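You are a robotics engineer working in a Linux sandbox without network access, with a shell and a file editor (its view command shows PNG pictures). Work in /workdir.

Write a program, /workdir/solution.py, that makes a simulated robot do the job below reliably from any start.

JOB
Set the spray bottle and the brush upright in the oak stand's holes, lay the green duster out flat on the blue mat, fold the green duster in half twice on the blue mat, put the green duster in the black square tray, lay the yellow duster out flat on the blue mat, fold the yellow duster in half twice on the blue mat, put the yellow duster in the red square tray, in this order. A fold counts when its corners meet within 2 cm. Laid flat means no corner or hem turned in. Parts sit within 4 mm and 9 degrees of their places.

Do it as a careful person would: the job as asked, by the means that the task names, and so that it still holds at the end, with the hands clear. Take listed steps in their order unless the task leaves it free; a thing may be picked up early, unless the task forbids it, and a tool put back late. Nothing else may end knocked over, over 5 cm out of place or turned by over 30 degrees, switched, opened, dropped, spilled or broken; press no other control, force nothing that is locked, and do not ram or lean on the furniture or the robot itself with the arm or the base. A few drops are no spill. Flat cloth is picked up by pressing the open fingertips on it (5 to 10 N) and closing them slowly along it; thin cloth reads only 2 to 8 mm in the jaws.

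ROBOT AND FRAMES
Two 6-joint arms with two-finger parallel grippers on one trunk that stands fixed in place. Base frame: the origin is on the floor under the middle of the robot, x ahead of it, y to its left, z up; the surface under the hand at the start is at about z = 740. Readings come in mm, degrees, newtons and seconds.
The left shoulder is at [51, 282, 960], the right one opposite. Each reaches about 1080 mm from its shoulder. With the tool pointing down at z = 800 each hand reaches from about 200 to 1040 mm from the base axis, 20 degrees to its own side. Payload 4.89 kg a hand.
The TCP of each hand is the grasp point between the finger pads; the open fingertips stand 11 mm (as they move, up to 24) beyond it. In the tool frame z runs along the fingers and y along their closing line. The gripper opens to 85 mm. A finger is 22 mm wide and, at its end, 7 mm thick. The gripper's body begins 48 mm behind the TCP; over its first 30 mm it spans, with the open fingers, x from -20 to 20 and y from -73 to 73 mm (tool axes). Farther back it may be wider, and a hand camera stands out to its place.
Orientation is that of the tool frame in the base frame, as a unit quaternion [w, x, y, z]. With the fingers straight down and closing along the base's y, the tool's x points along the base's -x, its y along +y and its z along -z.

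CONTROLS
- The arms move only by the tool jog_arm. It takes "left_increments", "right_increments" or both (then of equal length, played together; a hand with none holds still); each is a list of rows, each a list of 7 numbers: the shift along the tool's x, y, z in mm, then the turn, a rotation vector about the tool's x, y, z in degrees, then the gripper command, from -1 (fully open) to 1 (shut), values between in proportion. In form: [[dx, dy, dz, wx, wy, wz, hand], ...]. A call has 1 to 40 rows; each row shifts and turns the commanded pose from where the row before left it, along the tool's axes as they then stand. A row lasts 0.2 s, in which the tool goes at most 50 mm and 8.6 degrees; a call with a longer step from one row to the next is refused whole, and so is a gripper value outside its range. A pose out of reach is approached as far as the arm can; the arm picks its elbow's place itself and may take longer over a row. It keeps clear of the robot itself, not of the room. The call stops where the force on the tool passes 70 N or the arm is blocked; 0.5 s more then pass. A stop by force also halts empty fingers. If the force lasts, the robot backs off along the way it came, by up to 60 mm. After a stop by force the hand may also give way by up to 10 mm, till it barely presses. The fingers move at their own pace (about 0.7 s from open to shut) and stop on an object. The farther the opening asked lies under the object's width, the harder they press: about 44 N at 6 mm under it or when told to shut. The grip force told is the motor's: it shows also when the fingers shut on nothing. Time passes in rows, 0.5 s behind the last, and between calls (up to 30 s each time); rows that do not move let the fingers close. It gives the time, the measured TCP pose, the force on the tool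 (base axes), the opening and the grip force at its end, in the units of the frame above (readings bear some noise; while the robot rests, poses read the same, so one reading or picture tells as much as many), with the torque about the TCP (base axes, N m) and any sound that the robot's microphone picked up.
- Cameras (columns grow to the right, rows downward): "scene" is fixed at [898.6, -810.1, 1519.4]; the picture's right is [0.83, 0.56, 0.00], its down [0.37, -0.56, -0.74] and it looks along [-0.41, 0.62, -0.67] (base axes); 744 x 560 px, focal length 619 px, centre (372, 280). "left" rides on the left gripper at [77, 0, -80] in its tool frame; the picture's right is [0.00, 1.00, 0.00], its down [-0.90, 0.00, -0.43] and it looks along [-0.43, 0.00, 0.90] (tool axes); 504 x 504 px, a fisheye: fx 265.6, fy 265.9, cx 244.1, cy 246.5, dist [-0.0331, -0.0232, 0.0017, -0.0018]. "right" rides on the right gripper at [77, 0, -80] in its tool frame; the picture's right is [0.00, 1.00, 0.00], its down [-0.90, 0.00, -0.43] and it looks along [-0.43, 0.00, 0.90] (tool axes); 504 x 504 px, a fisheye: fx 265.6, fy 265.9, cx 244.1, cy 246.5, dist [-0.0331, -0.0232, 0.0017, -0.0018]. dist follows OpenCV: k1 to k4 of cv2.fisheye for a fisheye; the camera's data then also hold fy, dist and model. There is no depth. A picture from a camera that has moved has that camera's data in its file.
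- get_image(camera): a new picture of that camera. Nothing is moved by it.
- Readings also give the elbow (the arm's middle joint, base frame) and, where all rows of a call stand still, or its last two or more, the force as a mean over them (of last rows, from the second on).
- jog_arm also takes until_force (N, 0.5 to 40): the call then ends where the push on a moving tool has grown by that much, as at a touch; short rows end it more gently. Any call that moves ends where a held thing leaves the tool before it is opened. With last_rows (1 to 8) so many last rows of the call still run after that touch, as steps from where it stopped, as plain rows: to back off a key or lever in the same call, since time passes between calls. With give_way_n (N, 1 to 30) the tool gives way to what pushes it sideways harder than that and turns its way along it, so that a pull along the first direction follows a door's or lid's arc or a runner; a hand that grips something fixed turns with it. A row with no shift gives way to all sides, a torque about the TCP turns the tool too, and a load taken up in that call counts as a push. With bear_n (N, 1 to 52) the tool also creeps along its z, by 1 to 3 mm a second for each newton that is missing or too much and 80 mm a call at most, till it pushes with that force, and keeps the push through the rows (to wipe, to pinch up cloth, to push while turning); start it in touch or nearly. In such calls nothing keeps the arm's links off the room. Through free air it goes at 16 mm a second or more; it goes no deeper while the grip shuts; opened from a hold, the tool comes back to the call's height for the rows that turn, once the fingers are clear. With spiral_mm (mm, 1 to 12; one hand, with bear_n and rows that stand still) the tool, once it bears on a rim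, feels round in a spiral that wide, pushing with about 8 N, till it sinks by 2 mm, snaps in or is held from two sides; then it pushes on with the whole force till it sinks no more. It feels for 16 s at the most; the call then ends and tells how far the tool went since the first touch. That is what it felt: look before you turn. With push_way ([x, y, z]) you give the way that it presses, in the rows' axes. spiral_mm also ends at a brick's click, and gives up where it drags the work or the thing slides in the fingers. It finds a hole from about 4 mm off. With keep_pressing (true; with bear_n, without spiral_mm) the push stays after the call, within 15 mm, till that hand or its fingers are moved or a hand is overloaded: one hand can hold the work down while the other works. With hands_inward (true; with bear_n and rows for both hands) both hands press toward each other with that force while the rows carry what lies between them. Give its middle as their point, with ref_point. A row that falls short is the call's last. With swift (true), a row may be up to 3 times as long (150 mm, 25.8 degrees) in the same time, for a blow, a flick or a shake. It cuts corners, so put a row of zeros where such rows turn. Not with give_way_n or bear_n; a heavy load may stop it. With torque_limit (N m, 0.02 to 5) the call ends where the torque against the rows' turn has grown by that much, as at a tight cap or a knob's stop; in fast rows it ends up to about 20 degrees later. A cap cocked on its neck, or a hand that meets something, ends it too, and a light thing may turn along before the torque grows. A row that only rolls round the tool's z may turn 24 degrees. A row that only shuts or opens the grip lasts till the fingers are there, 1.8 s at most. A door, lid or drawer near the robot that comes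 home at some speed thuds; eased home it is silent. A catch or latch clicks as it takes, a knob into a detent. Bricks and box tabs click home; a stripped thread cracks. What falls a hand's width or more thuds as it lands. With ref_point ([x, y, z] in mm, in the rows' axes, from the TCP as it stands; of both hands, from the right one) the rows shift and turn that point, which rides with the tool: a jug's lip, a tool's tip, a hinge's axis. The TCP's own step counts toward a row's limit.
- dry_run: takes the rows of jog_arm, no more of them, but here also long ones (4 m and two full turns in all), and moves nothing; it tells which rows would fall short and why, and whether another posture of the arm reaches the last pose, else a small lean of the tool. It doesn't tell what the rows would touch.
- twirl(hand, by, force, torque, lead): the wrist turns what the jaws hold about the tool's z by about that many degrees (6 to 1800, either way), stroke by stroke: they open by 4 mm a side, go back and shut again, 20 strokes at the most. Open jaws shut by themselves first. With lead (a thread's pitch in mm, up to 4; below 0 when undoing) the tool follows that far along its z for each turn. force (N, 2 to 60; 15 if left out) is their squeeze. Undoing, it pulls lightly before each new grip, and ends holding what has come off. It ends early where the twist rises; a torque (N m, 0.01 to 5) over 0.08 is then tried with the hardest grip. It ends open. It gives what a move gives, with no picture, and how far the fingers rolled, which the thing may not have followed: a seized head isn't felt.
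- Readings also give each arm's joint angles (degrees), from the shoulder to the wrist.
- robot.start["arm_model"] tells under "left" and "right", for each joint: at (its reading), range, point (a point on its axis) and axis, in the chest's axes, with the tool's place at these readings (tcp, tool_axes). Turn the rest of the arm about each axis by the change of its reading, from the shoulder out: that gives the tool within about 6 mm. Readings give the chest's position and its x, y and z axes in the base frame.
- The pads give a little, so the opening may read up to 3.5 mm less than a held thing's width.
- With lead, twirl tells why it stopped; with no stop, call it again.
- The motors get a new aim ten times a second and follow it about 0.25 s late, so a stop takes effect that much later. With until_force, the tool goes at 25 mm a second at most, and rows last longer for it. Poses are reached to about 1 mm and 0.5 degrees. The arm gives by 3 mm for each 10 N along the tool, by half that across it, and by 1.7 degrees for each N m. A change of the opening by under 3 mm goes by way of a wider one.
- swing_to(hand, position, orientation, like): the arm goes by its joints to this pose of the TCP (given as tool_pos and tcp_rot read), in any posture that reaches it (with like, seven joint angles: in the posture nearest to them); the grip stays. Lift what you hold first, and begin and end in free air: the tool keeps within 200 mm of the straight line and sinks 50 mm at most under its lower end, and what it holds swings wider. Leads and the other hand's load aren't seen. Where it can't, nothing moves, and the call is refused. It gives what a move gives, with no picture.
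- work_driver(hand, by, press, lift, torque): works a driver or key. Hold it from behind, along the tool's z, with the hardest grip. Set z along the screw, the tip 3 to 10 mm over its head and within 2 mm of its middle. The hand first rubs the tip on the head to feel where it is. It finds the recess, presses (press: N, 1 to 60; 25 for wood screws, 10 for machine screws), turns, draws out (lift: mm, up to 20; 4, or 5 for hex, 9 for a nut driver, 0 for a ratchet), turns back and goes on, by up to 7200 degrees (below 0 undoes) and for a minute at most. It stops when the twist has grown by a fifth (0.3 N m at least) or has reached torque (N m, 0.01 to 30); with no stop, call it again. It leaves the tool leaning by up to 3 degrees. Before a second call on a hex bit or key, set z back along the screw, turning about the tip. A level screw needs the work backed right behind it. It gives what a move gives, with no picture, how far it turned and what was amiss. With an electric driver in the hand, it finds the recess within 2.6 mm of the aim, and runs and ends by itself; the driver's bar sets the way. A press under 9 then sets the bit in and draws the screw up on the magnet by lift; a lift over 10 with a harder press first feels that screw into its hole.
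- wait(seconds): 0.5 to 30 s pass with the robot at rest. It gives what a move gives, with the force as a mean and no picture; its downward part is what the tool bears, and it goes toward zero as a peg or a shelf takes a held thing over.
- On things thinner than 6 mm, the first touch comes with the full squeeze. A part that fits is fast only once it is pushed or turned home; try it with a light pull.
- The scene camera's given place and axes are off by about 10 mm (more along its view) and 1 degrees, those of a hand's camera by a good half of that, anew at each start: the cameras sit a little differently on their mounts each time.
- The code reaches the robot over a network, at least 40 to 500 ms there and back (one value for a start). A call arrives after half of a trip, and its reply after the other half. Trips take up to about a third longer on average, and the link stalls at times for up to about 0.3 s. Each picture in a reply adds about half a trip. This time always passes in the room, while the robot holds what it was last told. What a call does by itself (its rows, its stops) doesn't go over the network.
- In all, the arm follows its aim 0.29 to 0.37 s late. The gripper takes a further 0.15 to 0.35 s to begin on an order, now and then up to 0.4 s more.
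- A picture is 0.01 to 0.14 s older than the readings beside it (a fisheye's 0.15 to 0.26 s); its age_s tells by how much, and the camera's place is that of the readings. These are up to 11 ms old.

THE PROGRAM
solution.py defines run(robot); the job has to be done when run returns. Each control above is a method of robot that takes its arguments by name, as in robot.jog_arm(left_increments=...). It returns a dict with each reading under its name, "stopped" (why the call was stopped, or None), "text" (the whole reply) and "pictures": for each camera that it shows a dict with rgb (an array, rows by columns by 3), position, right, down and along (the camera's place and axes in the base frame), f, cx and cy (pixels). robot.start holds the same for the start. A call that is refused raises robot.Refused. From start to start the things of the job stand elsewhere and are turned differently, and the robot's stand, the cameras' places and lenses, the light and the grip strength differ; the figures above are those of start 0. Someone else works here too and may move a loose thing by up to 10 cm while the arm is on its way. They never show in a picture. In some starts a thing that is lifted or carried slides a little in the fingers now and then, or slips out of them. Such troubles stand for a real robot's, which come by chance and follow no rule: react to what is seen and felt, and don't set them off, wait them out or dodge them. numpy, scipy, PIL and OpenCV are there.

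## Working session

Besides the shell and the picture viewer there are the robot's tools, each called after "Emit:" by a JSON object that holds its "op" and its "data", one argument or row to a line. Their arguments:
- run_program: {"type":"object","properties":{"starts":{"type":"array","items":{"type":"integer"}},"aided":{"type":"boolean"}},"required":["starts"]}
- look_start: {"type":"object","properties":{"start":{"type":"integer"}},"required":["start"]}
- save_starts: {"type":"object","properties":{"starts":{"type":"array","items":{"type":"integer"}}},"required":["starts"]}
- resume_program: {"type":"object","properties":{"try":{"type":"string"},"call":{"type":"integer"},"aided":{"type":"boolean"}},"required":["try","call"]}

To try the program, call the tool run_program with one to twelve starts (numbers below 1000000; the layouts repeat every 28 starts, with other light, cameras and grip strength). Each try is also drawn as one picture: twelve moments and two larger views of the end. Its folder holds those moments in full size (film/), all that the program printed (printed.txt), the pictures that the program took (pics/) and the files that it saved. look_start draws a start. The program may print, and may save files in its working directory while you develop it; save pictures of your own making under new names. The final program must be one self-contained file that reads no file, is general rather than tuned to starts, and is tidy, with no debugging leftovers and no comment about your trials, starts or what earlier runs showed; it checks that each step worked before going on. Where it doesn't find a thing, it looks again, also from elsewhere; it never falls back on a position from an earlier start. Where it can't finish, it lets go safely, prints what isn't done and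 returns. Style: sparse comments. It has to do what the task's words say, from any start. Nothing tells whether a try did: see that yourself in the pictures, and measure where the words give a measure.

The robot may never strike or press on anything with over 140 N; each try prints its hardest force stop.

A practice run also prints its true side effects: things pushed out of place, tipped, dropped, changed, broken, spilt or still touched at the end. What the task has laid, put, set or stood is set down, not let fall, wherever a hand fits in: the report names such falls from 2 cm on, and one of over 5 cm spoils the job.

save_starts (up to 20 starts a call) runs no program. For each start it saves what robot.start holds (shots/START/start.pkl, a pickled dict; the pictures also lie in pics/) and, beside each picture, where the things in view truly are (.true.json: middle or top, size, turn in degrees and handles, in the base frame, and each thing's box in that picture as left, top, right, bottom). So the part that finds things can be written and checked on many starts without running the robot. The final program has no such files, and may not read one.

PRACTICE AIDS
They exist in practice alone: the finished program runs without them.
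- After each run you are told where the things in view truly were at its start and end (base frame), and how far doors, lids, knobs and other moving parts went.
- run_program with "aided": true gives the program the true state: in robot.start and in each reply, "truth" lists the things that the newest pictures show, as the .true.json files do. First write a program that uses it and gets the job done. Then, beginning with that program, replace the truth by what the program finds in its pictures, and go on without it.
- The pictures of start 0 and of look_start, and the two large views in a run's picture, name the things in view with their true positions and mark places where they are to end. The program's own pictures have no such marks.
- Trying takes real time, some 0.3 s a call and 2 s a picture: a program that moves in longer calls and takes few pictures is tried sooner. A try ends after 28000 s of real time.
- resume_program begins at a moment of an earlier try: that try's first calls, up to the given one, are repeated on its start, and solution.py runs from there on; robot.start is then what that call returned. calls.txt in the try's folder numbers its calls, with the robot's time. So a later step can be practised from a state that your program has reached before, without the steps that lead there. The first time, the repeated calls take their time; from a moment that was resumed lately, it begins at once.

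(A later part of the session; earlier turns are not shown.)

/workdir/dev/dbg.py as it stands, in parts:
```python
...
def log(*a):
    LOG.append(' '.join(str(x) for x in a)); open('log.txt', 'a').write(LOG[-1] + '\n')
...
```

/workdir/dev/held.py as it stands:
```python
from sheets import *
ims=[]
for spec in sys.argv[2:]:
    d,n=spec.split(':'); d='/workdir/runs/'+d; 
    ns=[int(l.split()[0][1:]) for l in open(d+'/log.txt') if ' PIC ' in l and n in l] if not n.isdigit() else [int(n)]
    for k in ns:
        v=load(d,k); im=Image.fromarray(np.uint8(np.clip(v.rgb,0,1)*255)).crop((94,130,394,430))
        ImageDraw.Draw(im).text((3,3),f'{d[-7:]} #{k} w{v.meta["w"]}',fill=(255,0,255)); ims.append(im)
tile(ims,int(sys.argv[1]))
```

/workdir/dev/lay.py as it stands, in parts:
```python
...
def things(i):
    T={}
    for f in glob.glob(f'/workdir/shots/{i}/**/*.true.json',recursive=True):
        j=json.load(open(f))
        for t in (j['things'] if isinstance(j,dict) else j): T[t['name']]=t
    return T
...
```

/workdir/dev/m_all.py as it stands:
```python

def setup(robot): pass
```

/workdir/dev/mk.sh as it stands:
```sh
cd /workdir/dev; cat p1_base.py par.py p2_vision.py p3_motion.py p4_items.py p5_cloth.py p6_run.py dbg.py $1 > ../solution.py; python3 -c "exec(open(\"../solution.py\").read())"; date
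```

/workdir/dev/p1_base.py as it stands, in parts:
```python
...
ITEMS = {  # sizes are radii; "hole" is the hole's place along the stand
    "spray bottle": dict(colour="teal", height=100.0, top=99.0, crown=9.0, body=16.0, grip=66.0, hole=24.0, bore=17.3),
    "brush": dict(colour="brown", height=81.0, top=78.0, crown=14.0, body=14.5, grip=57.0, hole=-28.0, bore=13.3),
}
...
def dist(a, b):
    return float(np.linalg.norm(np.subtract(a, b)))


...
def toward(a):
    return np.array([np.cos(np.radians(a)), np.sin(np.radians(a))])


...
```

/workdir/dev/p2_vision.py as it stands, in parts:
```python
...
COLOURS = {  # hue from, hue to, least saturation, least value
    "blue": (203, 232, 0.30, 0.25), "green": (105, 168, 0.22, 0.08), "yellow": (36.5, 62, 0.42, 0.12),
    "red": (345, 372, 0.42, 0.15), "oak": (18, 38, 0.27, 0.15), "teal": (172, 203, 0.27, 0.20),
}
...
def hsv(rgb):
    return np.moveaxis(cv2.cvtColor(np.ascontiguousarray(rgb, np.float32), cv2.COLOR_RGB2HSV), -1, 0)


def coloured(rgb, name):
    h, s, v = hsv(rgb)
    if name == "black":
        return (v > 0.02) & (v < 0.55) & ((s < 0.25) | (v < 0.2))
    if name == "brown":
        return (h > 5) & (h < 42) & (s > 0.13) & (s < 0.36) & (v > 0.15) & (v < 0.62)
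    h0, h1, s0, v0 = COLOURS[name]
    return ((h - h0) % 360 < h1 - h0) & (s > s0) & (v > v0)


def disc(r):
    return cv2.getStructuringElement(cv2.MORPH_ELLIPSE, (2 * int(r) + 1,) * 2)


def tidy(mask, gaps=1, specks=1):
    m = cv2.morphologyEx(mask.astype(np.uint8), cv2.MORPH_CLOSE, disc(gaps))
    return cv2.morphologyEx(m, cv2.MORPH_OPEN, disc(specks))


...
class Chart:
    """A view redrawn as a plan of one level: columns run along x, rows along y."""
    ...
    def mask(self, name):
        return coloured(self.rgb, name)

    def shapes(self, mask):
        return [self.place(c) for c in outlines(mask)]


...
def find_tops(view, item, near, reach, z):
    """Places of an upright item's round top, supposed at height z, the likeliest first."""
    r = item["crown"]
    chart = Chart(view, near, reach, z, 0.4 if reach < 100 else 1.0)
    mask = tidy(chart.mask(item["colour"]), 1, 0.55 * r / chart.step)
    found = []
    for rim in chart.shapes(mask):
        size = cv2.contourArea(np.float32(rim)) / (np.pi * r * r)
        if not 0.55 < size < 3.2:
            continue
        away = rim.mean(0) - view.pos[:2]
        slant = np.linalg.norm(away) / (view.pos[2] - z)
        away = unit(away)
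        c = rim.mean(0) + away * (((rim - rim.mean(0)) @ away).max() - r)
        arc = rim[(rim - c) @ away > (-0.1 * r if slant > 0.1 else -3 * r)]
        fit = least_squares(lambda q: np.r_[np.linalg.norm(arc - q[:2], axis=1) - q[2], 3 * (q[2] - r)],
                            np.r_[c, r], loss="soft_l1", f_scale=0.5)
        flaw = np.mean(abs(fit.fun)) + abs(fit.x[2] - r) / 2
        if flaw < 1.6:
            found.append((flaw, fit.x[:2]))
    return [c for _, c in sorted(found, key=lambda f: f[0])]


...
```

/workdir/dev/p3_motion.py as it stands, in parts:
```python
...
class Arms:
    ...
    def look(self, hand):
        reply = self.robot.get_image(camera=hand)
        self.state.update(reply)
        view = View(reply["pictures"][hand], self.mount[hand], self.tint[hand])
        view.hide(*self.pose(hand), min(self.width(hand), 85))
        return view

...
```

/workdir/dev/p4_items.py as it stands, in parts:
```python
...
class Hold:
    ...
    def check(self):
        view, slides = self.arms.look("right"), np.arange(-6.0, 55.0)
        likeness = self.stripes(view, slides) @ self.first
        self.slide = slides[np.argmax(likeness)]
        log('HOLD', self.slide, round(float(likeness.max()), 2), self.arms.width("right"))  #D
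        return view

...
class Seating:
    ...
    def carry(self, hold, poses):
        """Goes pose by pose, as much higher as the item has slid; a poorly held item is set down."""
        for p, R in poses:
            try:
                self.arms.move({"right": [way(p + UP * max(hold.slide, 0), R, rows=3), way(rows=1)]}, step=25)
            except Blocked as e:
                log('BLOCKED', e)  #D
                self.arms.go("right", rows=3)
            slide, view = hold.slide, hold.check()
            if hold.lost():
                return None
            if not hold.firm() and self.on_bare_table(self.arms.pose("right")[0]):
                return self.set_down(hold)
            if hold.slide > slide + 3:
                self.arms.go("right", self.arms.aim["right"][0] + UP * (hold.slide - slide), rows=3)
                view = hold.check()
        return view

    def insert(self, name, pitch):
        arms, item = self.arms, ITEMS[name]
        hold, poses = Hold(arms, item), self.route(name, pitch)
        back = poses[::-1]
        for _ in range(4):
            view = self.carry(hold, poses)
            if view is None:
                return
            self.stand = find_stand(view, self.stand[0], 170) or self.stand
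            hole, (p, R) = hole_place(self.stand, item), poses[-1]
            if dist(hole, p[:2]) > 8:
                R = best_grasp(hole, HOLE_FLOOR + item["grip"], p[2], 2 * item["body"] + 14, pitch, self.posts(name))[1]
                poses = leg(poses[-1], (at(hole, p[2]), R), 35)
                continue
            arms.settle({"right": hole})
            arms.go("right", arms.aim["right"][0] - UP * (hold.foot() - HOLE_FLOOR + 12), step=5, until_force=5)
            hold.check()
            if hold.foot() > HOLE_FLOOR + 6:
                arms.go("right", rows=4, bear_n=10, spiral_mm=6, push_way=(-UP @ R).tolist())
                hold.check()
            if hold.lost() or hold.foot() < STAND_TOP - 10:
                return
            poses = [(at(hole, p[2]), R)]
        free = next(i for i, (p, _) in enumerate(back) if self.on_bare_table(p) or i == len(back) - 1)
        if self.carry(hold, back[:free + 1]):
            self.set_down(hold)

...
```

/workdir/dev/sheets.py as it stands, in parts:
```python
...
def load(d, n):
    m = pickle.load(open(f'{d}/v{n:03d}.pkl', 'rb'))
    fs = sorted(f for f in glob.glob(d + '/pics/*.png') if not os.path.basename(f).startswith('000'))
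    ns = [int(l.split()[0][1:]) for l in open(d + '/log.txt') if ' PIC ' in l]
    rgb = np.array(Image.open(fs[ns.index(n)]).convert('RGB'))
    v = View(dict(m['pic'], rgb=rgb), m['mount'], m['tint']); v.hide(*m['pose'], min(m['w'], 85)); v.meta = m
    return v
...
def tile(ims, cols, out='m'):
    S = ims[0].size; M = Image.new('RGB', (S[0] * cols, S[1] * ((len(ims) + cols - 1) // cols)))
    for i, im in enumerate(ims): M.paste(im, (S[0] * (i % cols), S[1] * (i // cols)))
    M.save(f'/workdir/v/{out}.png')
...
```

Emit:
{"op": "run_program", "data": {
  "starts": [4,11,14,15,17,20]
}}

```text
start 4: the program ran to its end; ended at 140 s after 87 calls; force stops 0; side effects: none; picture: runs/027_start4/film.png
truly, at the start (base frame, mm): oak stand middle [584.0, -511.0, 756.0], turned 58.0 degrees; spray bottle middle [810.0, -506.0, 790.0], turned -33.0 degrees; dusting brush middle [495.0, -424.0, 780.0], turned -86.0 degrees; green duster middle [571.0, 325.0, 751.0]; blue mat top [685.0, -5.0, 742.0], turned -90.0 degrees; duster tray black top [591.0, -280.0, 744.0], turned -91.0 degrees; yellow duster middle [864.0, 349.0, 753.0]; duster tray red top [817.0, -304.0, 744.0], turned -105.0 degrees
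truly, at the end (base frame, mm): oak stand middle [584.0, -511.0, 756.0], turned 58.0 degrees; spray bottle middle [571.0, -530.0, 798.0], turned -39.0 degrees; dusting brush middle [599.0, -486.0, 788.0], turned -32.0 degrees; green duster middle [571.0, 325.0, 751.0]; blue mat top [685.0, -5.0, 742.0], turned -90.0 degrees; duster tray black top [591.0, -280.0, 744.0], turned -91.0 degrees; yellow duster middle [864.0, 349.0, 753.0]; duster tray red top [817.0, -304.0, 744.0], turned -105.0 degrees; square tray middle [591.0, -280.0, 750.0], turned -91.0 degrees

start 11: the program ran to its end; ended at 133 s after 85 calls; force stops 0; side effects: none; picture: runs/027_start11/film.png
truly, at the start (base frame, mm): oak stand middle [729.0, -476.0, 756.0], turned 117.0 degrees; spray bottle middle [560.0, -429.0, 790.0], turned -120.0 degrees; dusting brush middle [627.0, -462.0, 780.0], turned 83.0 degrees; green duster middle [578.0, 353.0, 751.0]; blue mat top [685.0, 45.0, 742.0], turned -90.0 degrees; duster tray black top [586.0, -242.0, 744.0], turned -92.0 degrees; yellow duster middle [827.0, 439.0, 753.0]; duster tray red top [781.0, -253.0, 744.0], turned -86.0 degrees; square tray middle [586.0, -242.0, 750.0], turned -92.0 degrees; square tray middle [781.0, -253.0, 750.0], turned -86.0 degrees
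truly, at the end (base frame, mm): oak stand middle [729.0, -476.0, 756.0], turned 117.0 degrees; spray bottle middle [740.0, -499.0, 798.0], turned -126.0 degrees; dusting brush middle [717.0, -452.0, 788.0], turned 35.0 degrees; green duster middle [578.0, 353.0, 751.0]; blue mat top [685.0, 45.0, 742.0], turned -90.0 degrees; duster tray black top [586.0, -242.0, 744.0], turned -92.0 degrees; yellow duster middle [827.0, 439.0, 753.0]; duster tray red top [781.0, -253.0, 744.0], turned -86.0 degrees; square tray middle [586.0, -242.0, 750.0], turned -92.0 degrees

start 14: the program ran to its end; ended at 118 s after 72 calls; force stops 0; side effects: none; picture: runs/027_start14/film.png
truly, at the start (base frame, mm): oak stand middle [619.0, -449.0, 756.0], turned 133.0 degrees; spray bottle middle [473.0, -461.0, 790.0], turned -116.0 degrees; dusting brush middle [468.0, -389.0, 780.0], turned 56.0 degrees; green duster middle [513.0, 365.0, 751.0]; blue mat top [635.0, 45.0, 742.0], turned -90.0 degrees; duster tray black top [540.0, -229.0, 744.0], turned -90.0 degrees; yellow duster middle [780.0, 429.0, 753.0]; duster tray red top [760.0, -260.0, 744.0], turned -103.0 degrees; square tray middle [760.0, -260.0, 750.0], turned -103.0 degrees; square tray middle [540.0, -229.0, 750.0], turned -90.0 degrees
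truly, at the end (base frame, mm): oak stand middle [619.0, -449.0, 756.0], turned 133.0 degrees; spray bottle middle [636.0, -468.0, 798.0], turned -115.0 degrees; dusting brush middle [468.0, -389.0, 780.0], turned 56.0 degrees; green duster middle [513.0, 365.0, 751.0]; blue mat top [635.0, 45.0, 742.0], turned -90.0 degrees; duster tray black top [540.0, -229.0, 744.0], turned -90.0 degrees; yellow duster middle [780.0, 429.0, 753.0]; duster tray red top [760.0, -260.0, 744.0], turned -103.0 degrees; square tray middle [540.0, -229.0, 750.0], turned -90.0 degrees
Stopped: the brush was not found. Not done: set the brush in the stand; lay out and fold the green duster and put it in the black tray; lay out and fold the yellow duster and put it in the red tray.

start 15: the program ran to its end; ended at 160 s after 103 calls; force stops 0; side effects: none; picture: runs/027_start15/film.png
truly, at the start (base frame, mm): oak stand middle [844.0, -475.0, 756.0], turned -24.0 degrees; spray bottle middle [530.0, -464.0, 790.0], turned 12.0 degrees; dusting brush middle [616.0, -480.0, 780.0], turned 95.0 degrees; green duster middle [623.0, 338.0, 751.0]; blue mat top [735.0, -5.0, 742.0], turned -90.0 degrees; duster tray black top [617.0, -329.0, 744.0], turned -92.0 degrees; yellow duster middle [896.0, 296.0, 753.0]; duster tray red top [854.0, -306.0, 744.0], turned -96.0 degrees; square tray middle [617.0, -329.0, 750.0], turned -92.0 degrees; square tray middle [854.0, -306.0, 750.0], turned -96.0 degrees
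truly, at the end (base frame, mm): oak stand middle [843.0, -475.0, 756.0], turned -24.0 degrees; spray bottle middle [820.0, -465.0, 798.0], turned 14.0 degrees; dusting brush middle [868.0, -485.0, 788.0], turned 86.0 degrees; green duster middle [623.0, 338.0, 751.0]; blue mat top [735.0, -5.0, 742.0], turned -90.0 degrees; duster tray black top [617.0, -329.0, 744.0], turned -92.0 degrees; yellow duster middle [896.0, 296.0, 753.0]; duster tray red top [854.0, -306.0, 744.0], turned -96.0 degrees; square tray middle [617.0, -329.0, 750.0], turned -92.0 degrees

start 17: the program ran to its end; ended at 159 s after 89 calls; force stops 0; side effects: none; picture: runs/027_start17/film.png
truly, at the start (base frame, mm): oak stand middle [716.0, -435.0, 756.0], turned 93.0 degrees; spray bottle middle [530.0, -473.0, 790.0], turned -49.0 degrees; dusting brush middle [637.0, -410.0, 780.0], turned 148.0 degrees; green duster middle [569.0, 412.0, 751.0]; blue mat top [685.0, 45.0, 742.0], turned -90.0 degrees; duster tray black top [573.0, -245.0, 744.0], turned -81.0 degrees; yellow duster middle [836.0, 399.0, 753.0]; duster tray red top [780.0, -235.0, 744.0], turned -90.0 degrees; square tray middle [573.0, -245.0, 750.0], turned -81.0 degrees; square tray middle [780.0, -235.0, 750.0], turned -90.0 degrees
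truly, at the end (base frame, mm): oak stand middle [716.0, -436.0, 756.0], turned 93.0 degrees; spray bottle middle [717.0, -461.0, 798.0], turned -46.0 degrees; dusting brush middle [714.0, -409.0, 788.0], turned 68.0 degrees; green duster middle [569.0, 412.0, 751.0]; blue mat top [685.0, 45.0, 742.0], turned -90.0 degrees; duster tray black top [573.0, -245.0, 744.0], turned -81.0 degrees; yellow duster middle [836.0, 399.0, 753.0]; duster tray red top [780.0, -235.0, 744.0], turned -90.0 degrees; square tray middle [573.0, -245.0, 750.0], turned -81.0 degrees

start 20: the program ran to its end; ended at 155 s after 92 calls; force stops 0; side effects: none; picture: runs/027_start20/film.png
truly, at the start (base frame, mm): oak stand middle [899.0, -409.0, 756.0], turned 41.0 degrees; spray bottle middle [679.0, -426.0, 790.0], turned 136.0 degrees; dusting brush middle [596.0, -507.0, 780.0], turned -60.0 degrees; green duster middle [577.0, 387.0, 751.0]; blue mat top [685.0, 45.0, 742.0], turned -90.0 degrees; duster tray black top [558.0, -240.0, 744.0], turned -91.0 degrees; yellow duster middle [864.0, 386.0, 753.0]; duster tray red top [782.0, -231.0, 744.0], turned -93.0 degrees
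truly, at the end (base frame, mm): oak stand middle [904.0, -410.0, 756.0], turned 42.0 degrees; spray bottle middle [886.0, -426.0, 798.0], turned 138.0 degrees; dusting brush middle [926.0, -392.0, 788.0], turned -18.0 degrees; green duster middle [577.0, 387.0, 751.0]; blue mat top [685.0, 45.0, 742.0], turned -90.0 degrees; duster tray black top [558.0, -240.0, 744.0], turned -91.0 degrees; yellow duster middle [864.0, 386.0, 753.0]; duster tray red top [782.0, -231.0, 744.0], turned -93.0 degrees; square tray middle [558.0, -240.0, 750.0], turned -91.0 degrees
```

```bash
cd /workdir/runs; for d in 027_*; do echo == $d; grep -E "^(HOLD|BLOCKED)|set_down|spiral|SOUND" $d/log.txt | sed -E 's/HOLD //; s/\.0 / /; s/^#.*set_down.*/SETDOWN/; s/^#.*spiral.*/SPIRAL/' | tr '\n' '|'; echo; done; cd ../dev; cat > raw.py <<'E'
from sheets import *
# raw.py cols size run:pattern-or-number ...
ims=[];S=int(sys.argv[2])
for spec in sys.argv[3:]:
    d,n=spec.split(':'); d='/workdir/runs/'+d
    ns=[int(l.split()[0][1:]) for l in open(d+'/log.txt') if ' PIC ' in l and re.search(n,l)] if not n[0].isdigit() else map(int,n.split(','))
    for k in ns:
        v=load(d,k); im=Image.fromarray(np.uint8(np.clip(v.rgb,0,1)*255)).resize((S,S),Image.LANCZOS)
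        ImageDraw.Draw(im).text((3,3),f'{d[-7:]} #{k} w{v.meta["w"]}',fill=(255,0,255)); ims.append(im)
tile(ims,int(sys.argv[1]))
E
python3 raw.py 3 400 027_start14:survey
```

```text
== 027_start11
0 1.0 31.4|0 1.0 31.4|0 1.0 31.4|0 1.0 31.4|0 1.0 31.4|0 1.0 31.4|0 0.99 31.4|0 1.0 31.4|0 1.0 31.4|0 1.0 26.5|0 0.98 26.5|0 0.98 26.5|0 0.98 26.5|0 0.98 26.5|0 0.83 26.5|
== 027_start14
0 1.0 32.1|0 1.0 32.1|0 1.0 32.1|0 1.0 32.1|0 0.99 32.1|0 1.0 32.1|0 1.0 32.1|0 0.99 32.1|
== 027_start15
0 1.0 31.9|0 1.0 31.9|-1 0.99 31.9|-1 0.99 31.9|0 1.0 31.9|0 0.99 31.9|0 1.0 31.9|0 0.99 31.9|0 0.99 31.9|-1 0.98 31.9|-1 0.98 31.9|0 0.99 26.4|0 0.99 26.4|0 1.0 26.4|0 0.99 26.4|0 1.0 26.4|1 0.99 26.4|0 0.99 26.4|0 0.99 26.4|0 0.94 26.4|0 0.48 26.4|
== 027_start17
0 1.0 31.8|0 1.0 31.8|0 1.0 31.8|0 1.0 31.8|0 1.0 31.8|0 1.0 31.8|0 1.0 31.8|0 1.0 31.8|0 0.98 31.8|0 0.99 26.7|0 0.98 26.7|-1 0.98 26.7|0 0.99 26.7|-1 0.97 26.7|0 0.96 26.7|SPIRAL|-1 0.85 26.7|
== 027_start20
0 1.0 31.7|0 1.0 31.7|0 1.0 31.7|1 1.0 31.7|0 1.0 31.7|1 1.0 31.7|0 1.0 31.7|0 1.0 31.7|0 1.0 26.2|0 0.99 26.2|0 0.99 26.2|0 1.0 26.2|0 0.99 26.2|-1 0.98 26.2|0 0.94 26.2|-1 0.94 26.2|0 0.89 26.2|0 0.82 26.2|-6 0.16 26.2|SPIRAL|-6 0.15 26.2|
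== 027_start4
0 1.0 31.6|0 0.99 31.6|0 0.99 31.6|0 1.0 31.6|0 0.99 31.6|0 1.0 31.6|0 1.0 31.6|0 1.0 31.6|0 1.0 31.6|0 1.0 26.3|0 0.99 26.3|-1 0.94 26.3|0 0.93 26.3|0 0.86 26.3|-1 0.83 26.3|23 0.06 26.3|
```

View /workdir/v/m.png

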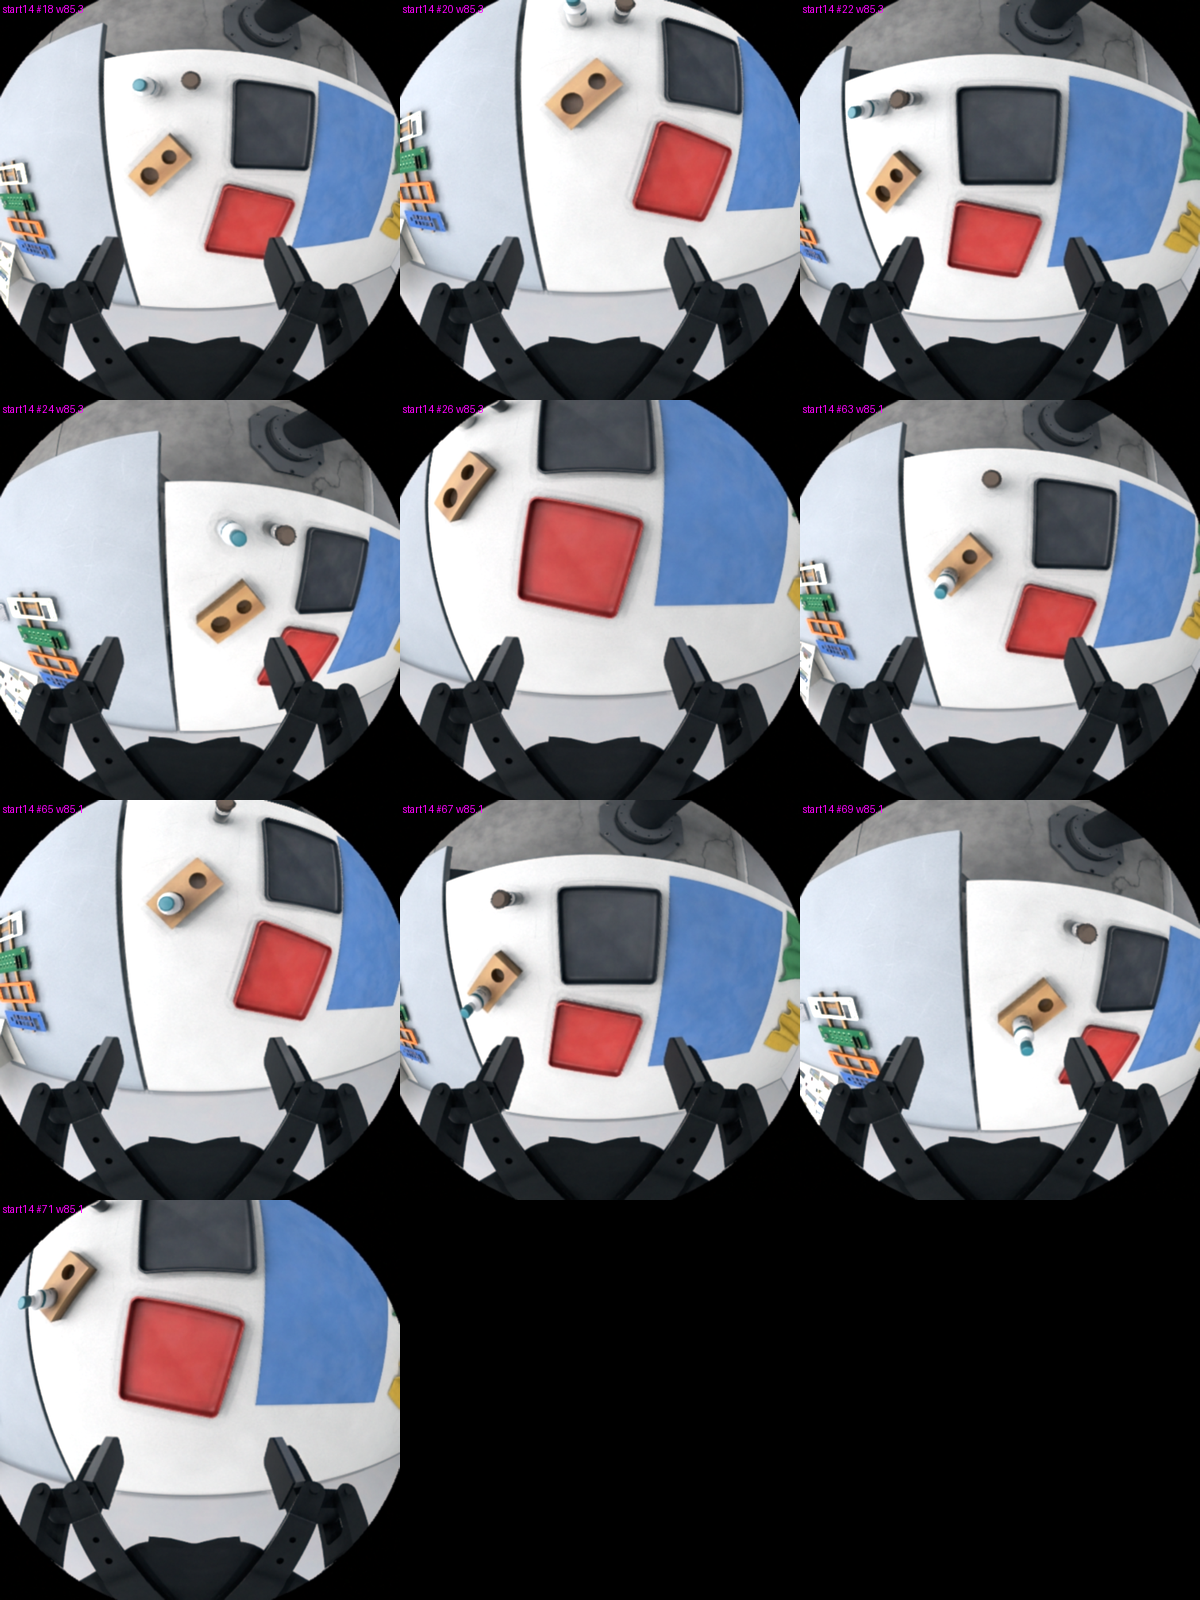

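```bash
cd /workdir/dev && cat > t_br.py <<'E'
from sheets import *
rows=[]
for d in sorted(glob.glob('/workdir/runs/027*')+glob.glob('/workdir/runs/01[12]*')):
    ns=[int(l.split()[0][1:]) for l in open(d+'/log.txt') if ' PIC ' in l and 'survey' in l]
    from lay import things
    b=np.array(things(int(d.split('start')[1])%28)['dusting brush']['centre'][:2])
    for n in ns[:1]+ns[3:4]*('14' in d):
        v=load(d,n); ch=Chart(v,b,8,818); h,s,val=[np.round(np.percentile(x,[10,50,90]),2).tolist() for x in hsv(ch.rgb)]
        print(d[-10:],n,'h',h,'s',s,'v',val,'tint',v.tint.round(2),[(c-b).round(1).tolist() for c in find_tops(v,ITEMS['brush'],b,120,818)])
E
python3 t_br.py; grep -E "PIC.*(check|__init__)" ../runs/027_start20/log.txt | tail -5 | cut -d' ' -f1 | tr '\n' ' '; grep -E "insert" ../runs/027_start20/log.txt | tail -9 | cut -c1-200;  python3 held.py 6 027_start20:check 027_start4:check
```

```text
11_start13 19 h [22.43, 24.03, 25.37] s [0.22, 0.23, 0.23] v [0.43, 0.47, 0.48] tint [1.01 1.   0.99] [[-0.1, -0.4]]
011_start2 19 h [22.64, 25.07, 26.76] s [0.21, 0.22, 0.23] v [0.44, 0.49, 0.5] tint [0.97 1.02 1.01] [[-2.0, 0.2]]
12_start10 19 h [22.65, 24.63, 26.28] s [0.21, 0.23, 0.24] v [0.43, 0.5, 0.51] tint [1.   1.01 0.99] [[-2.0, 0.1]]
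12_start11 19 h [22.76, 23.98, 25.4] s [0.22, 0.22, 0.23] v [0.45, 0.51, 0.52] tint [0.96 1.02 1.02] [[-0.2, -0.0]]
012_start4 19 h [22.57, 24.01, 25.82] s [0.22, 0.23, 0.23] v [0.44, 0.47, 0.48] tint [0.98 1.01 1.02] [[-0.1, 1.0]]
012_start5 19 h [21.79, 23.77, 25.49] s [0.22, 0.22, 0.23] v [0.45, 0.48, 0.49] tint [0.98 1.01 1.01] [[-1.5, 0.9]]
012_start6 19 h [22.17, 23.65, 25.16] s [0.21, 0.22, 0.23] v [0.47, 0.51, 0.51] tint [0.98 1.01 1.01] [[-0.3, 1.2]]
012_start7 19 h [22.48, 24.11, 25.56] s [0.21, 0.22, 0.22] v [0.43, 0.5, 0.51] tint [0.95 1.01 1.04] [[-1.6, 0.0]]
012_start8 19 h [21.75, 22.98, 24.32] s [0.21, 0.22, 0.22] v [0.45, 0.5, 0.5] tint [0.91 1.01 1.08] [[0.6, 0.7]]
012_start9 19 h [22.88, 24.21, 25.5] s [0.22, 0.23, 0.23] v [0.43, 0.45, 0.46] tint [0.98 1.01 1.01] [[-1.1, 0.1]]
27_start11 18 h [22.8, 23.8, 25.06] s [0.21, 0.22, 0.23] v [0.42, 0.51, 0.52] tint [0.96 1.02 1.02] [[-0.6, -0.3]]
27_start14 18 h [21.2, 23.03, 24.69] s [0.19, 0.2, 0.21] v [0.43, 0.46, 0.47] tint [0.8  1.01 1.18] []
27_start14 24 h [22.31, 23.7, 25.8] s [0.19, 0.2, 0.2] v [0.41, 0.44, 0.45] tint [0.8  1.01 1.18] []
27_start15 18 h [22.31, 23.83, 24.92] s [0.22, 0.23, 0.24] v [0.44, 0.48, 0.48] tint [1. 1. 1.] [[-0.6, 1.4]]
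27_start17 18 h [23.38, 24.79, 26.55] s [0.21, 0.22, 0.23] v [0.44, 0.48, 0.48] tint [0.96 1.03 1.01] [[-0.3, 0.2]]
27_start20 18 h [22.48, 24.63, 25.91] s [0.21, 0.22, 0.23] v [0.46, 0.51, 0.52] tint [0.97 1.01 1.02] [[-0.6, 0.4]]
027_start4 18 h [22.38, 23.68, 25.03] s [0.22, 0.23, 0.23] v [0.44, 0.47, 0.47] tint [0.98 1.01 1.02] [[0.5, 0.5]]
#77 #79 #81 #84 #86 #78 t=119.3 carry:747<insert:766<seat:801  | r [898.6, -367.5, 841.5] F[-0.9, -0.2, -0.8] w26.2  
#79 PIC right check:610<carry:751<insert:766<seat:801
#80 t=121.1 carry:747<insert:766<seat:801  | r [918.8, -390.7, 840.6] F[-0.4, -0.2, -0.2] w26.2  
#81 PIC right check:610<carry:751<insert:766<seat:801
#82 t=122.8 settle:497<insert:775<seat:801  | r [919.5, -391.2, 840.5] F[0.1, -0.5, -0.6] w26.2  
#83 t=125.4 insert:776<seat:801 {'until_force': 5} | r [919.0, -391.6, 805.2] F[-0.6, -0.5, 0.8] w26.2 stopped in row 10 (right hand): the force on the tool changed by as much as was asked; the 
#84 PIC right check:610<insert:777<seat:801
#85 t=143.0 insert:779<seat:801 {'bear_n': 10, 'spiral_mm': 6, 'push_way': [0.0, 0.0, 1.0]} | r [925.6, -392.6, 805.1] F[-0.5, 5.4, 8.3] w26.2   ~ t: 143.0 / left_tool_pos: [429.7, 401.0, 999.5] / lef
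#86 PIC right check:610<insert:780<seat:801
```

View /workdir/v/m.png

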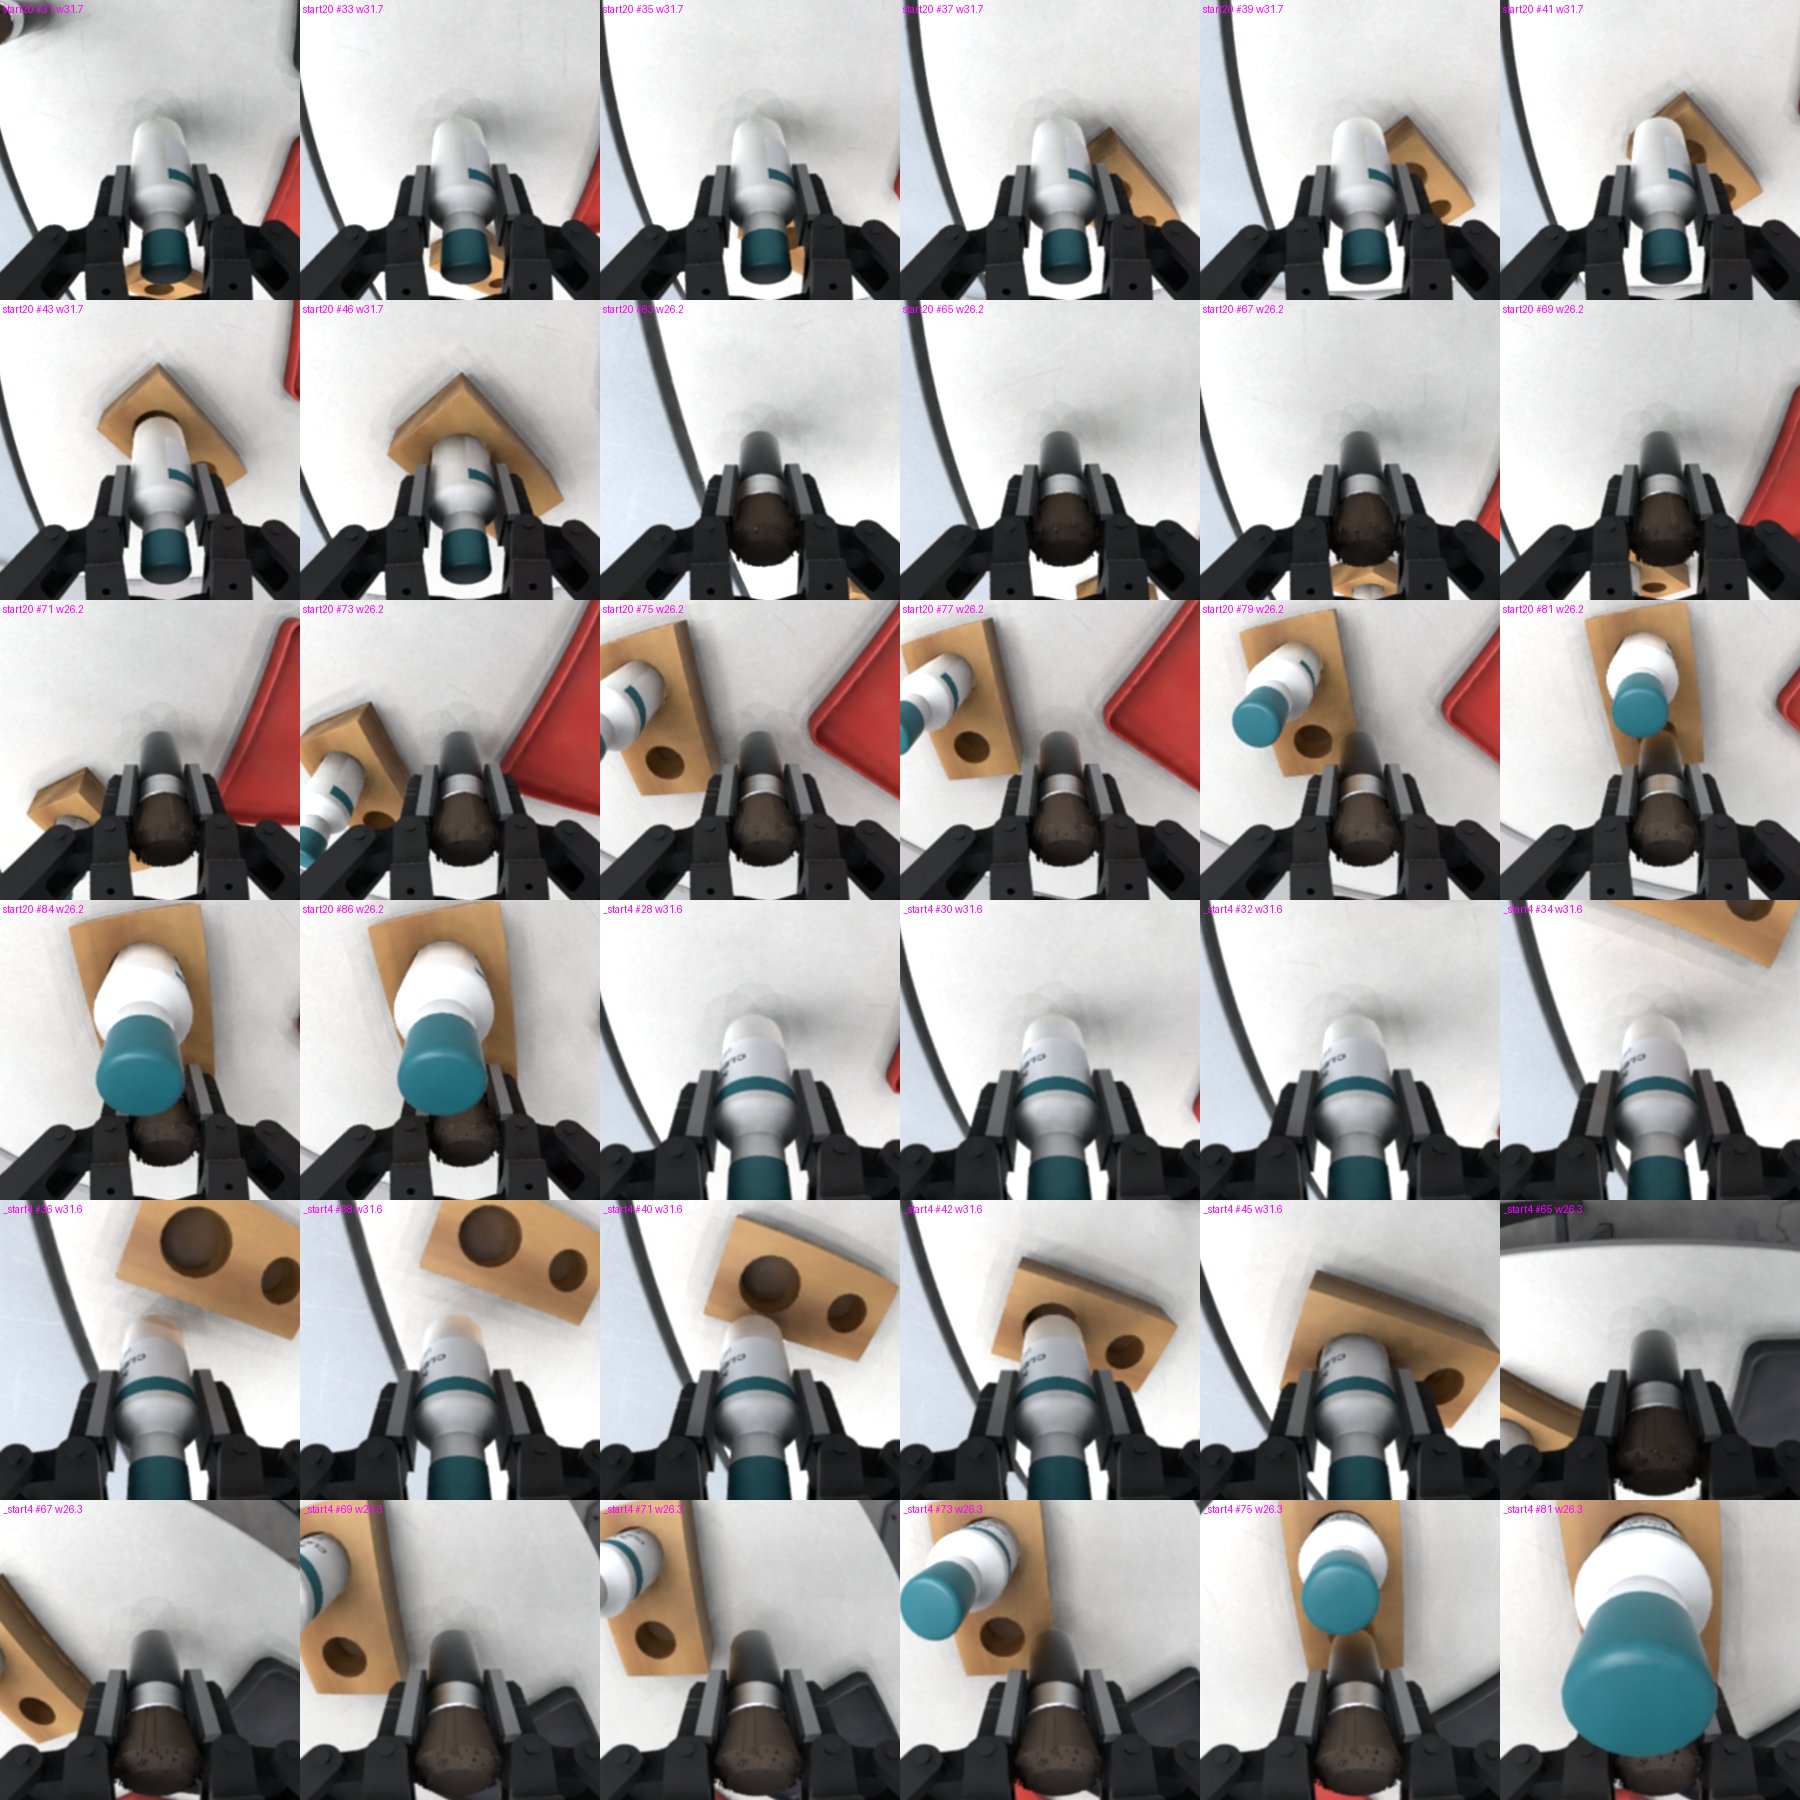

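```bash
cd /workdir/dev && grep -E "insert" ../runs/027_start17/log.txt | tail -6 | cut -c1-150; cat > t_br2.py <<'E'
from sheets import *
d='/workdir/runs/027_start14'; b=np.array([468,-389.]); ims=[]
for n in (18,22,24,63):
    v=load(d,n); ch=Chart(v,b,60,818,1.0); m=tidy(ch.mask('brown'),1,0.55*14)
    for a in (ch.rgb, np.dstack([ch.mask('brown'),m,m*0])):
        ims.append(Image.fromarray(np.uint8(np.clip(a,0,1)*255)).resize((240,240)))
    print([cv2.contourArea(np.float32(r))/np.pi/196 for r in ch.shapes(m)], v.pos, v.meta['mount'].round(1))
tile(ims,4)
E
python3 t_br2.py; grep -n "flaw" p2_vision.py
```

```text
#78 t=136.0 settle:497<insert:775<seat:801  | r [713.2, -408.3, 840.7] F[0.1, -0.1, 0.2] w26.7  
#79 t=137.4 settle:497<insert:775<seat:801  | r [713.7, -409.5, 840.9] F[-0.2, 0.6, -0.1] w26.7  
#80 t=139.1 insert:776<seat:801 {'until_force': 5} | r [714.2, -410.2, 830.2] F[1.2, 0.5, 0.1] w26.7 stopped in row 4 (right hand): the force on the t
#81 PIC right check:610<insert:777<seat:801
#82 t=145.2 insert:779<seat:801 {'bear_n': 10, 'spiral_mm': 6, 'push_way': [0.0, 0.0, 1.0]} | r [714.2, -408.3, 806.0] F[-0.1, -0.2, 1.0] w26.7 stoppe
#83 PIC right check:610<insert:780<seat:801
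[0.6130713369101071] [ 502.32421507 -384.85192068 1132.76225488] [ 0.2 -1.5 -0.9 -0.2  0.1 -0.1]
[0.7113251538188792] [ 482.72442494 -254.65093739 1097.26210874] [ 0.2 -1.5 -0.9 -0.2  0.1 -0.1]
[0.7121371688346542] [ 431.02419024 -513.95085236 1079.26123215] [ 0.2 -1.5 -0.9 -0.2  0.1 -0.1]
[0.6008911116734824] [ 503.92492303 -386.74574827 1128.9614236 ] [ 0.2 -1.5 -0.9 -0.2  0.1 -0.1]
248:        flaw = np.mean(abs(fit.fun)) + abs(fit.x[2] - r) / 2
249:        if flaw < 1.6:
250:            found.append((flaw, fit.x[:2]))
```

View /workdir/v/m.png

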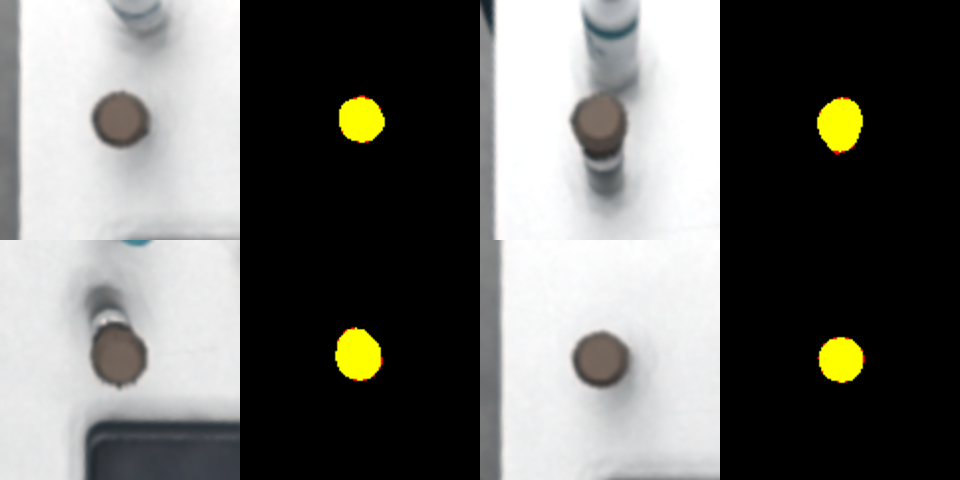

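```bash
cd /workdir/dev && python3 - <<'E'
s = open('p2_vision.py').read()
s = s.replace('''    mask = tidy(chart.mask(item["colour"]), 1, 0.55 * r / chart.step)
''', '''    mask = tidy(chart.mask(item["colour"]), 1, 0.55 * r / chart.step)
    if item["colour"] == "brown":
        mask |= cv2.dilate(mask, disc(3 / chart.step)) & chart.mask("dull")
''').replace('''    h0, h1, s0, v0 = COLOURS[name]
''', '''    if name == "dull":
        return (rgb[..., 0] > rgb[..., 2] - 0.01) & (s < 0.36) & (v > 0.15) & (v < 0.58)
    h0, h1, s0, v0 = COLOURS[name]
''')
open('p2_vision.py', 'w').write(s)
s = open('p4_items.py').read()
s = s.replace('''        view, slides = self.arms.look("right"), np.arange(-6.0, 55.0)''', '''        view, slides = self.arms.look("right"), np.arange(0.0, 55.0)''')
s = s.replace('''        self.slide = slides[np.argmax(likeness)]
''', '''        if likeness.max() > 0.6:
            self.slide = slides[np.argmax(likeness)]
''').replace("UP * max(hold.slide, 0)", "UP * hold.slide").replace("HOLE_FLOOR + 6:", "HOLE_FLOOR + 8:")
open('p4_items.py', 'w').write(s)
E
python3 t_br.py | sed -E 's/ h \[.*tint//'; cat > t_br3.py <<'E'
from sheets import *
from lay import things
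for d in sorted(glob.glob('/workdir/runs/027*')+glob.glob('/workdir/runs/01[12]*')):
    T=things(int(d.split('start')[1])%28); b=np.array(T['dusting brush']['centre'][:2]); o=[]
    for l in open(d+'/log.txt'):
        if ' PIC ' in l and re.search('pick|seated',l):
            v=load(d,int(l.split()[0][1:]))
            if 'pick' in l: o+=[(c-b).round(1).tolist() for c in find_tops(v,ITEMS['brush'],b,130,818) if dist(c,b)<15]
            else:
                h=np.array(T['oak stand']['centre'][:2])-28*toward(T['oak stand']['yaw']); o+=[('S',(c-h).round(1).tolist()) for c in find_tops(v,ITEMS['brush'],h,50,826) if dist(c,h)<15]
    print(d[-10:],o)
E
python3 t_br3.py; sh mk.sh m_all.py
```

```text
11_start13 19 [1.01 1.   0.99] [[0.5, -0.1]]
011_start2 19 [0.97 1.02 1.01] [[-2.1, 0.3]]
12_start10 19 [1.   1.01 0.99] [[-3.1, 0.7]]
12_start11 19 [0.96 1.02 1.02] [[-0.8, 0.7]]
012_start4 19 [0.98 1.01 1.02] [[0.4, 1.4]]
012_start5 19 [0.98 1.01 1.01] [[-1.7, 1.2]]
012_start6 19 [0.98 1.01 1.01] [[-0.4, 2.2]]
012_start7 19 [0.95 1.01 1.04] [[-1.1, 0.1]]
012_start8 19 [0.91 1.01 1.08] [[0.8, 1.2]]
012_start9 19 [0.98 1.01 1.01] [[-0.9, 0.6]]
27_start11 18 [0.96 1.02 1.02] [[-0.7, 0.1]]
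27_start14 18 [0.8  1.01 1.18] [[0.6, 0.0]]
27_start14 24 [0.8  1.01 1.18] [[-0.4, -1.3]]
27_start15 18 [1. 1. 1.] [[-0.5, 1.4]]
27_start17 18 [0.96 1.03 1.01] [[-0.3, 0.5]]
27_start20 18 [0.97 1.01 1.02] [[-0.5, 0.9]]
027_start4 18 [0.98 1.01 1.02] [[0.2, 1.0]]
11_start13 [[1.0, -0.7], [0.3, -0.1], [0.3, 0.4], [-0.1, 0.4]]
011_start2 [[-2.1, -0.5], [-2.3, 1.0], [-1.7, 0.5], [-2.7, 0.5]]
12_start10 [[-0.1, 1.3], [-0.1, 1.2], [-0.4, 0.8], [-0.7, 0.7]]
12_start11 [[-1.4, 0.4]]
012_start4 []
012_start5 [[0.6, 0.9], [-0.5, 1.1], [-1.7, 1.0]]
012_start6 [[-0.6, 1.1], [-5.7, 1.3], [-0.6, 1.3], [-1.0, 0.9]]
012_start7 [[0.4, 0.0], [-0.1, -0.2], [-0.8, 0.3], [-1.7, 0.2]]
012_start8 [[-1.1, 1.6], [0.4, 1.2], [-0.9, 1.3]]
012_start9 [[-1.1, 0.3], [0.0, 1.2], [-1.4, -0.3]]
27_start11 [[-1.1, -0.1], [0.1, -0.3], [-1.7, -0.6]]
27_start14 [[-0.6, -0.3], [-1.7, -0.6]]
27_start15 [[-2.3, 0.5], [-0.9, 0.5], [-1.9, 0.5]]
27_start17 [[-0.7, 0.4], [-3.6, 0.3]]
27_start20 [[0.8, -0.9], [-0.4, -0.2], [-1.0, -0.0], [-1.5, 0.2]]
027_start4 [[-1.1, 1.4], [-1.6, 0.7]]
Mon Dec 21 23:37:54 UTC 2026
```

```bash
cd /workdir/dev && sed -i 's/\]\[:2\])-28\*/][:2])+28*/' t_br3.py && python3 t_br3.py | grep -oE "^\S+|'S', \[[^]]*\]" | tr '\n' ' '
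```

```text
11_start13 'S', [-3.0, -2.6] 011_start2 'S', [-1.1, -0.6] 12_start10 'S', [-0.4, 0.3] 12_start11 012_start4 012_start5 'S', [0.4, 1.4] 012_start6 'S', [5.1, -0.6] 012_start7 'S', [3.4, -0.9] 012_start8 'S', [-0.5, -0.8] 012_start9 'S', [4.0, -0.7] 27_start11 'S', [-0.7, -1.0] 27_start14 27_start15 'S', [-1.8, 1.1] 27_start17 'S', [-0.8, -2.5] 27_start20 'S', [5.2, -0.9] 027_start4 'S', [-0.8, 1.5] 
```

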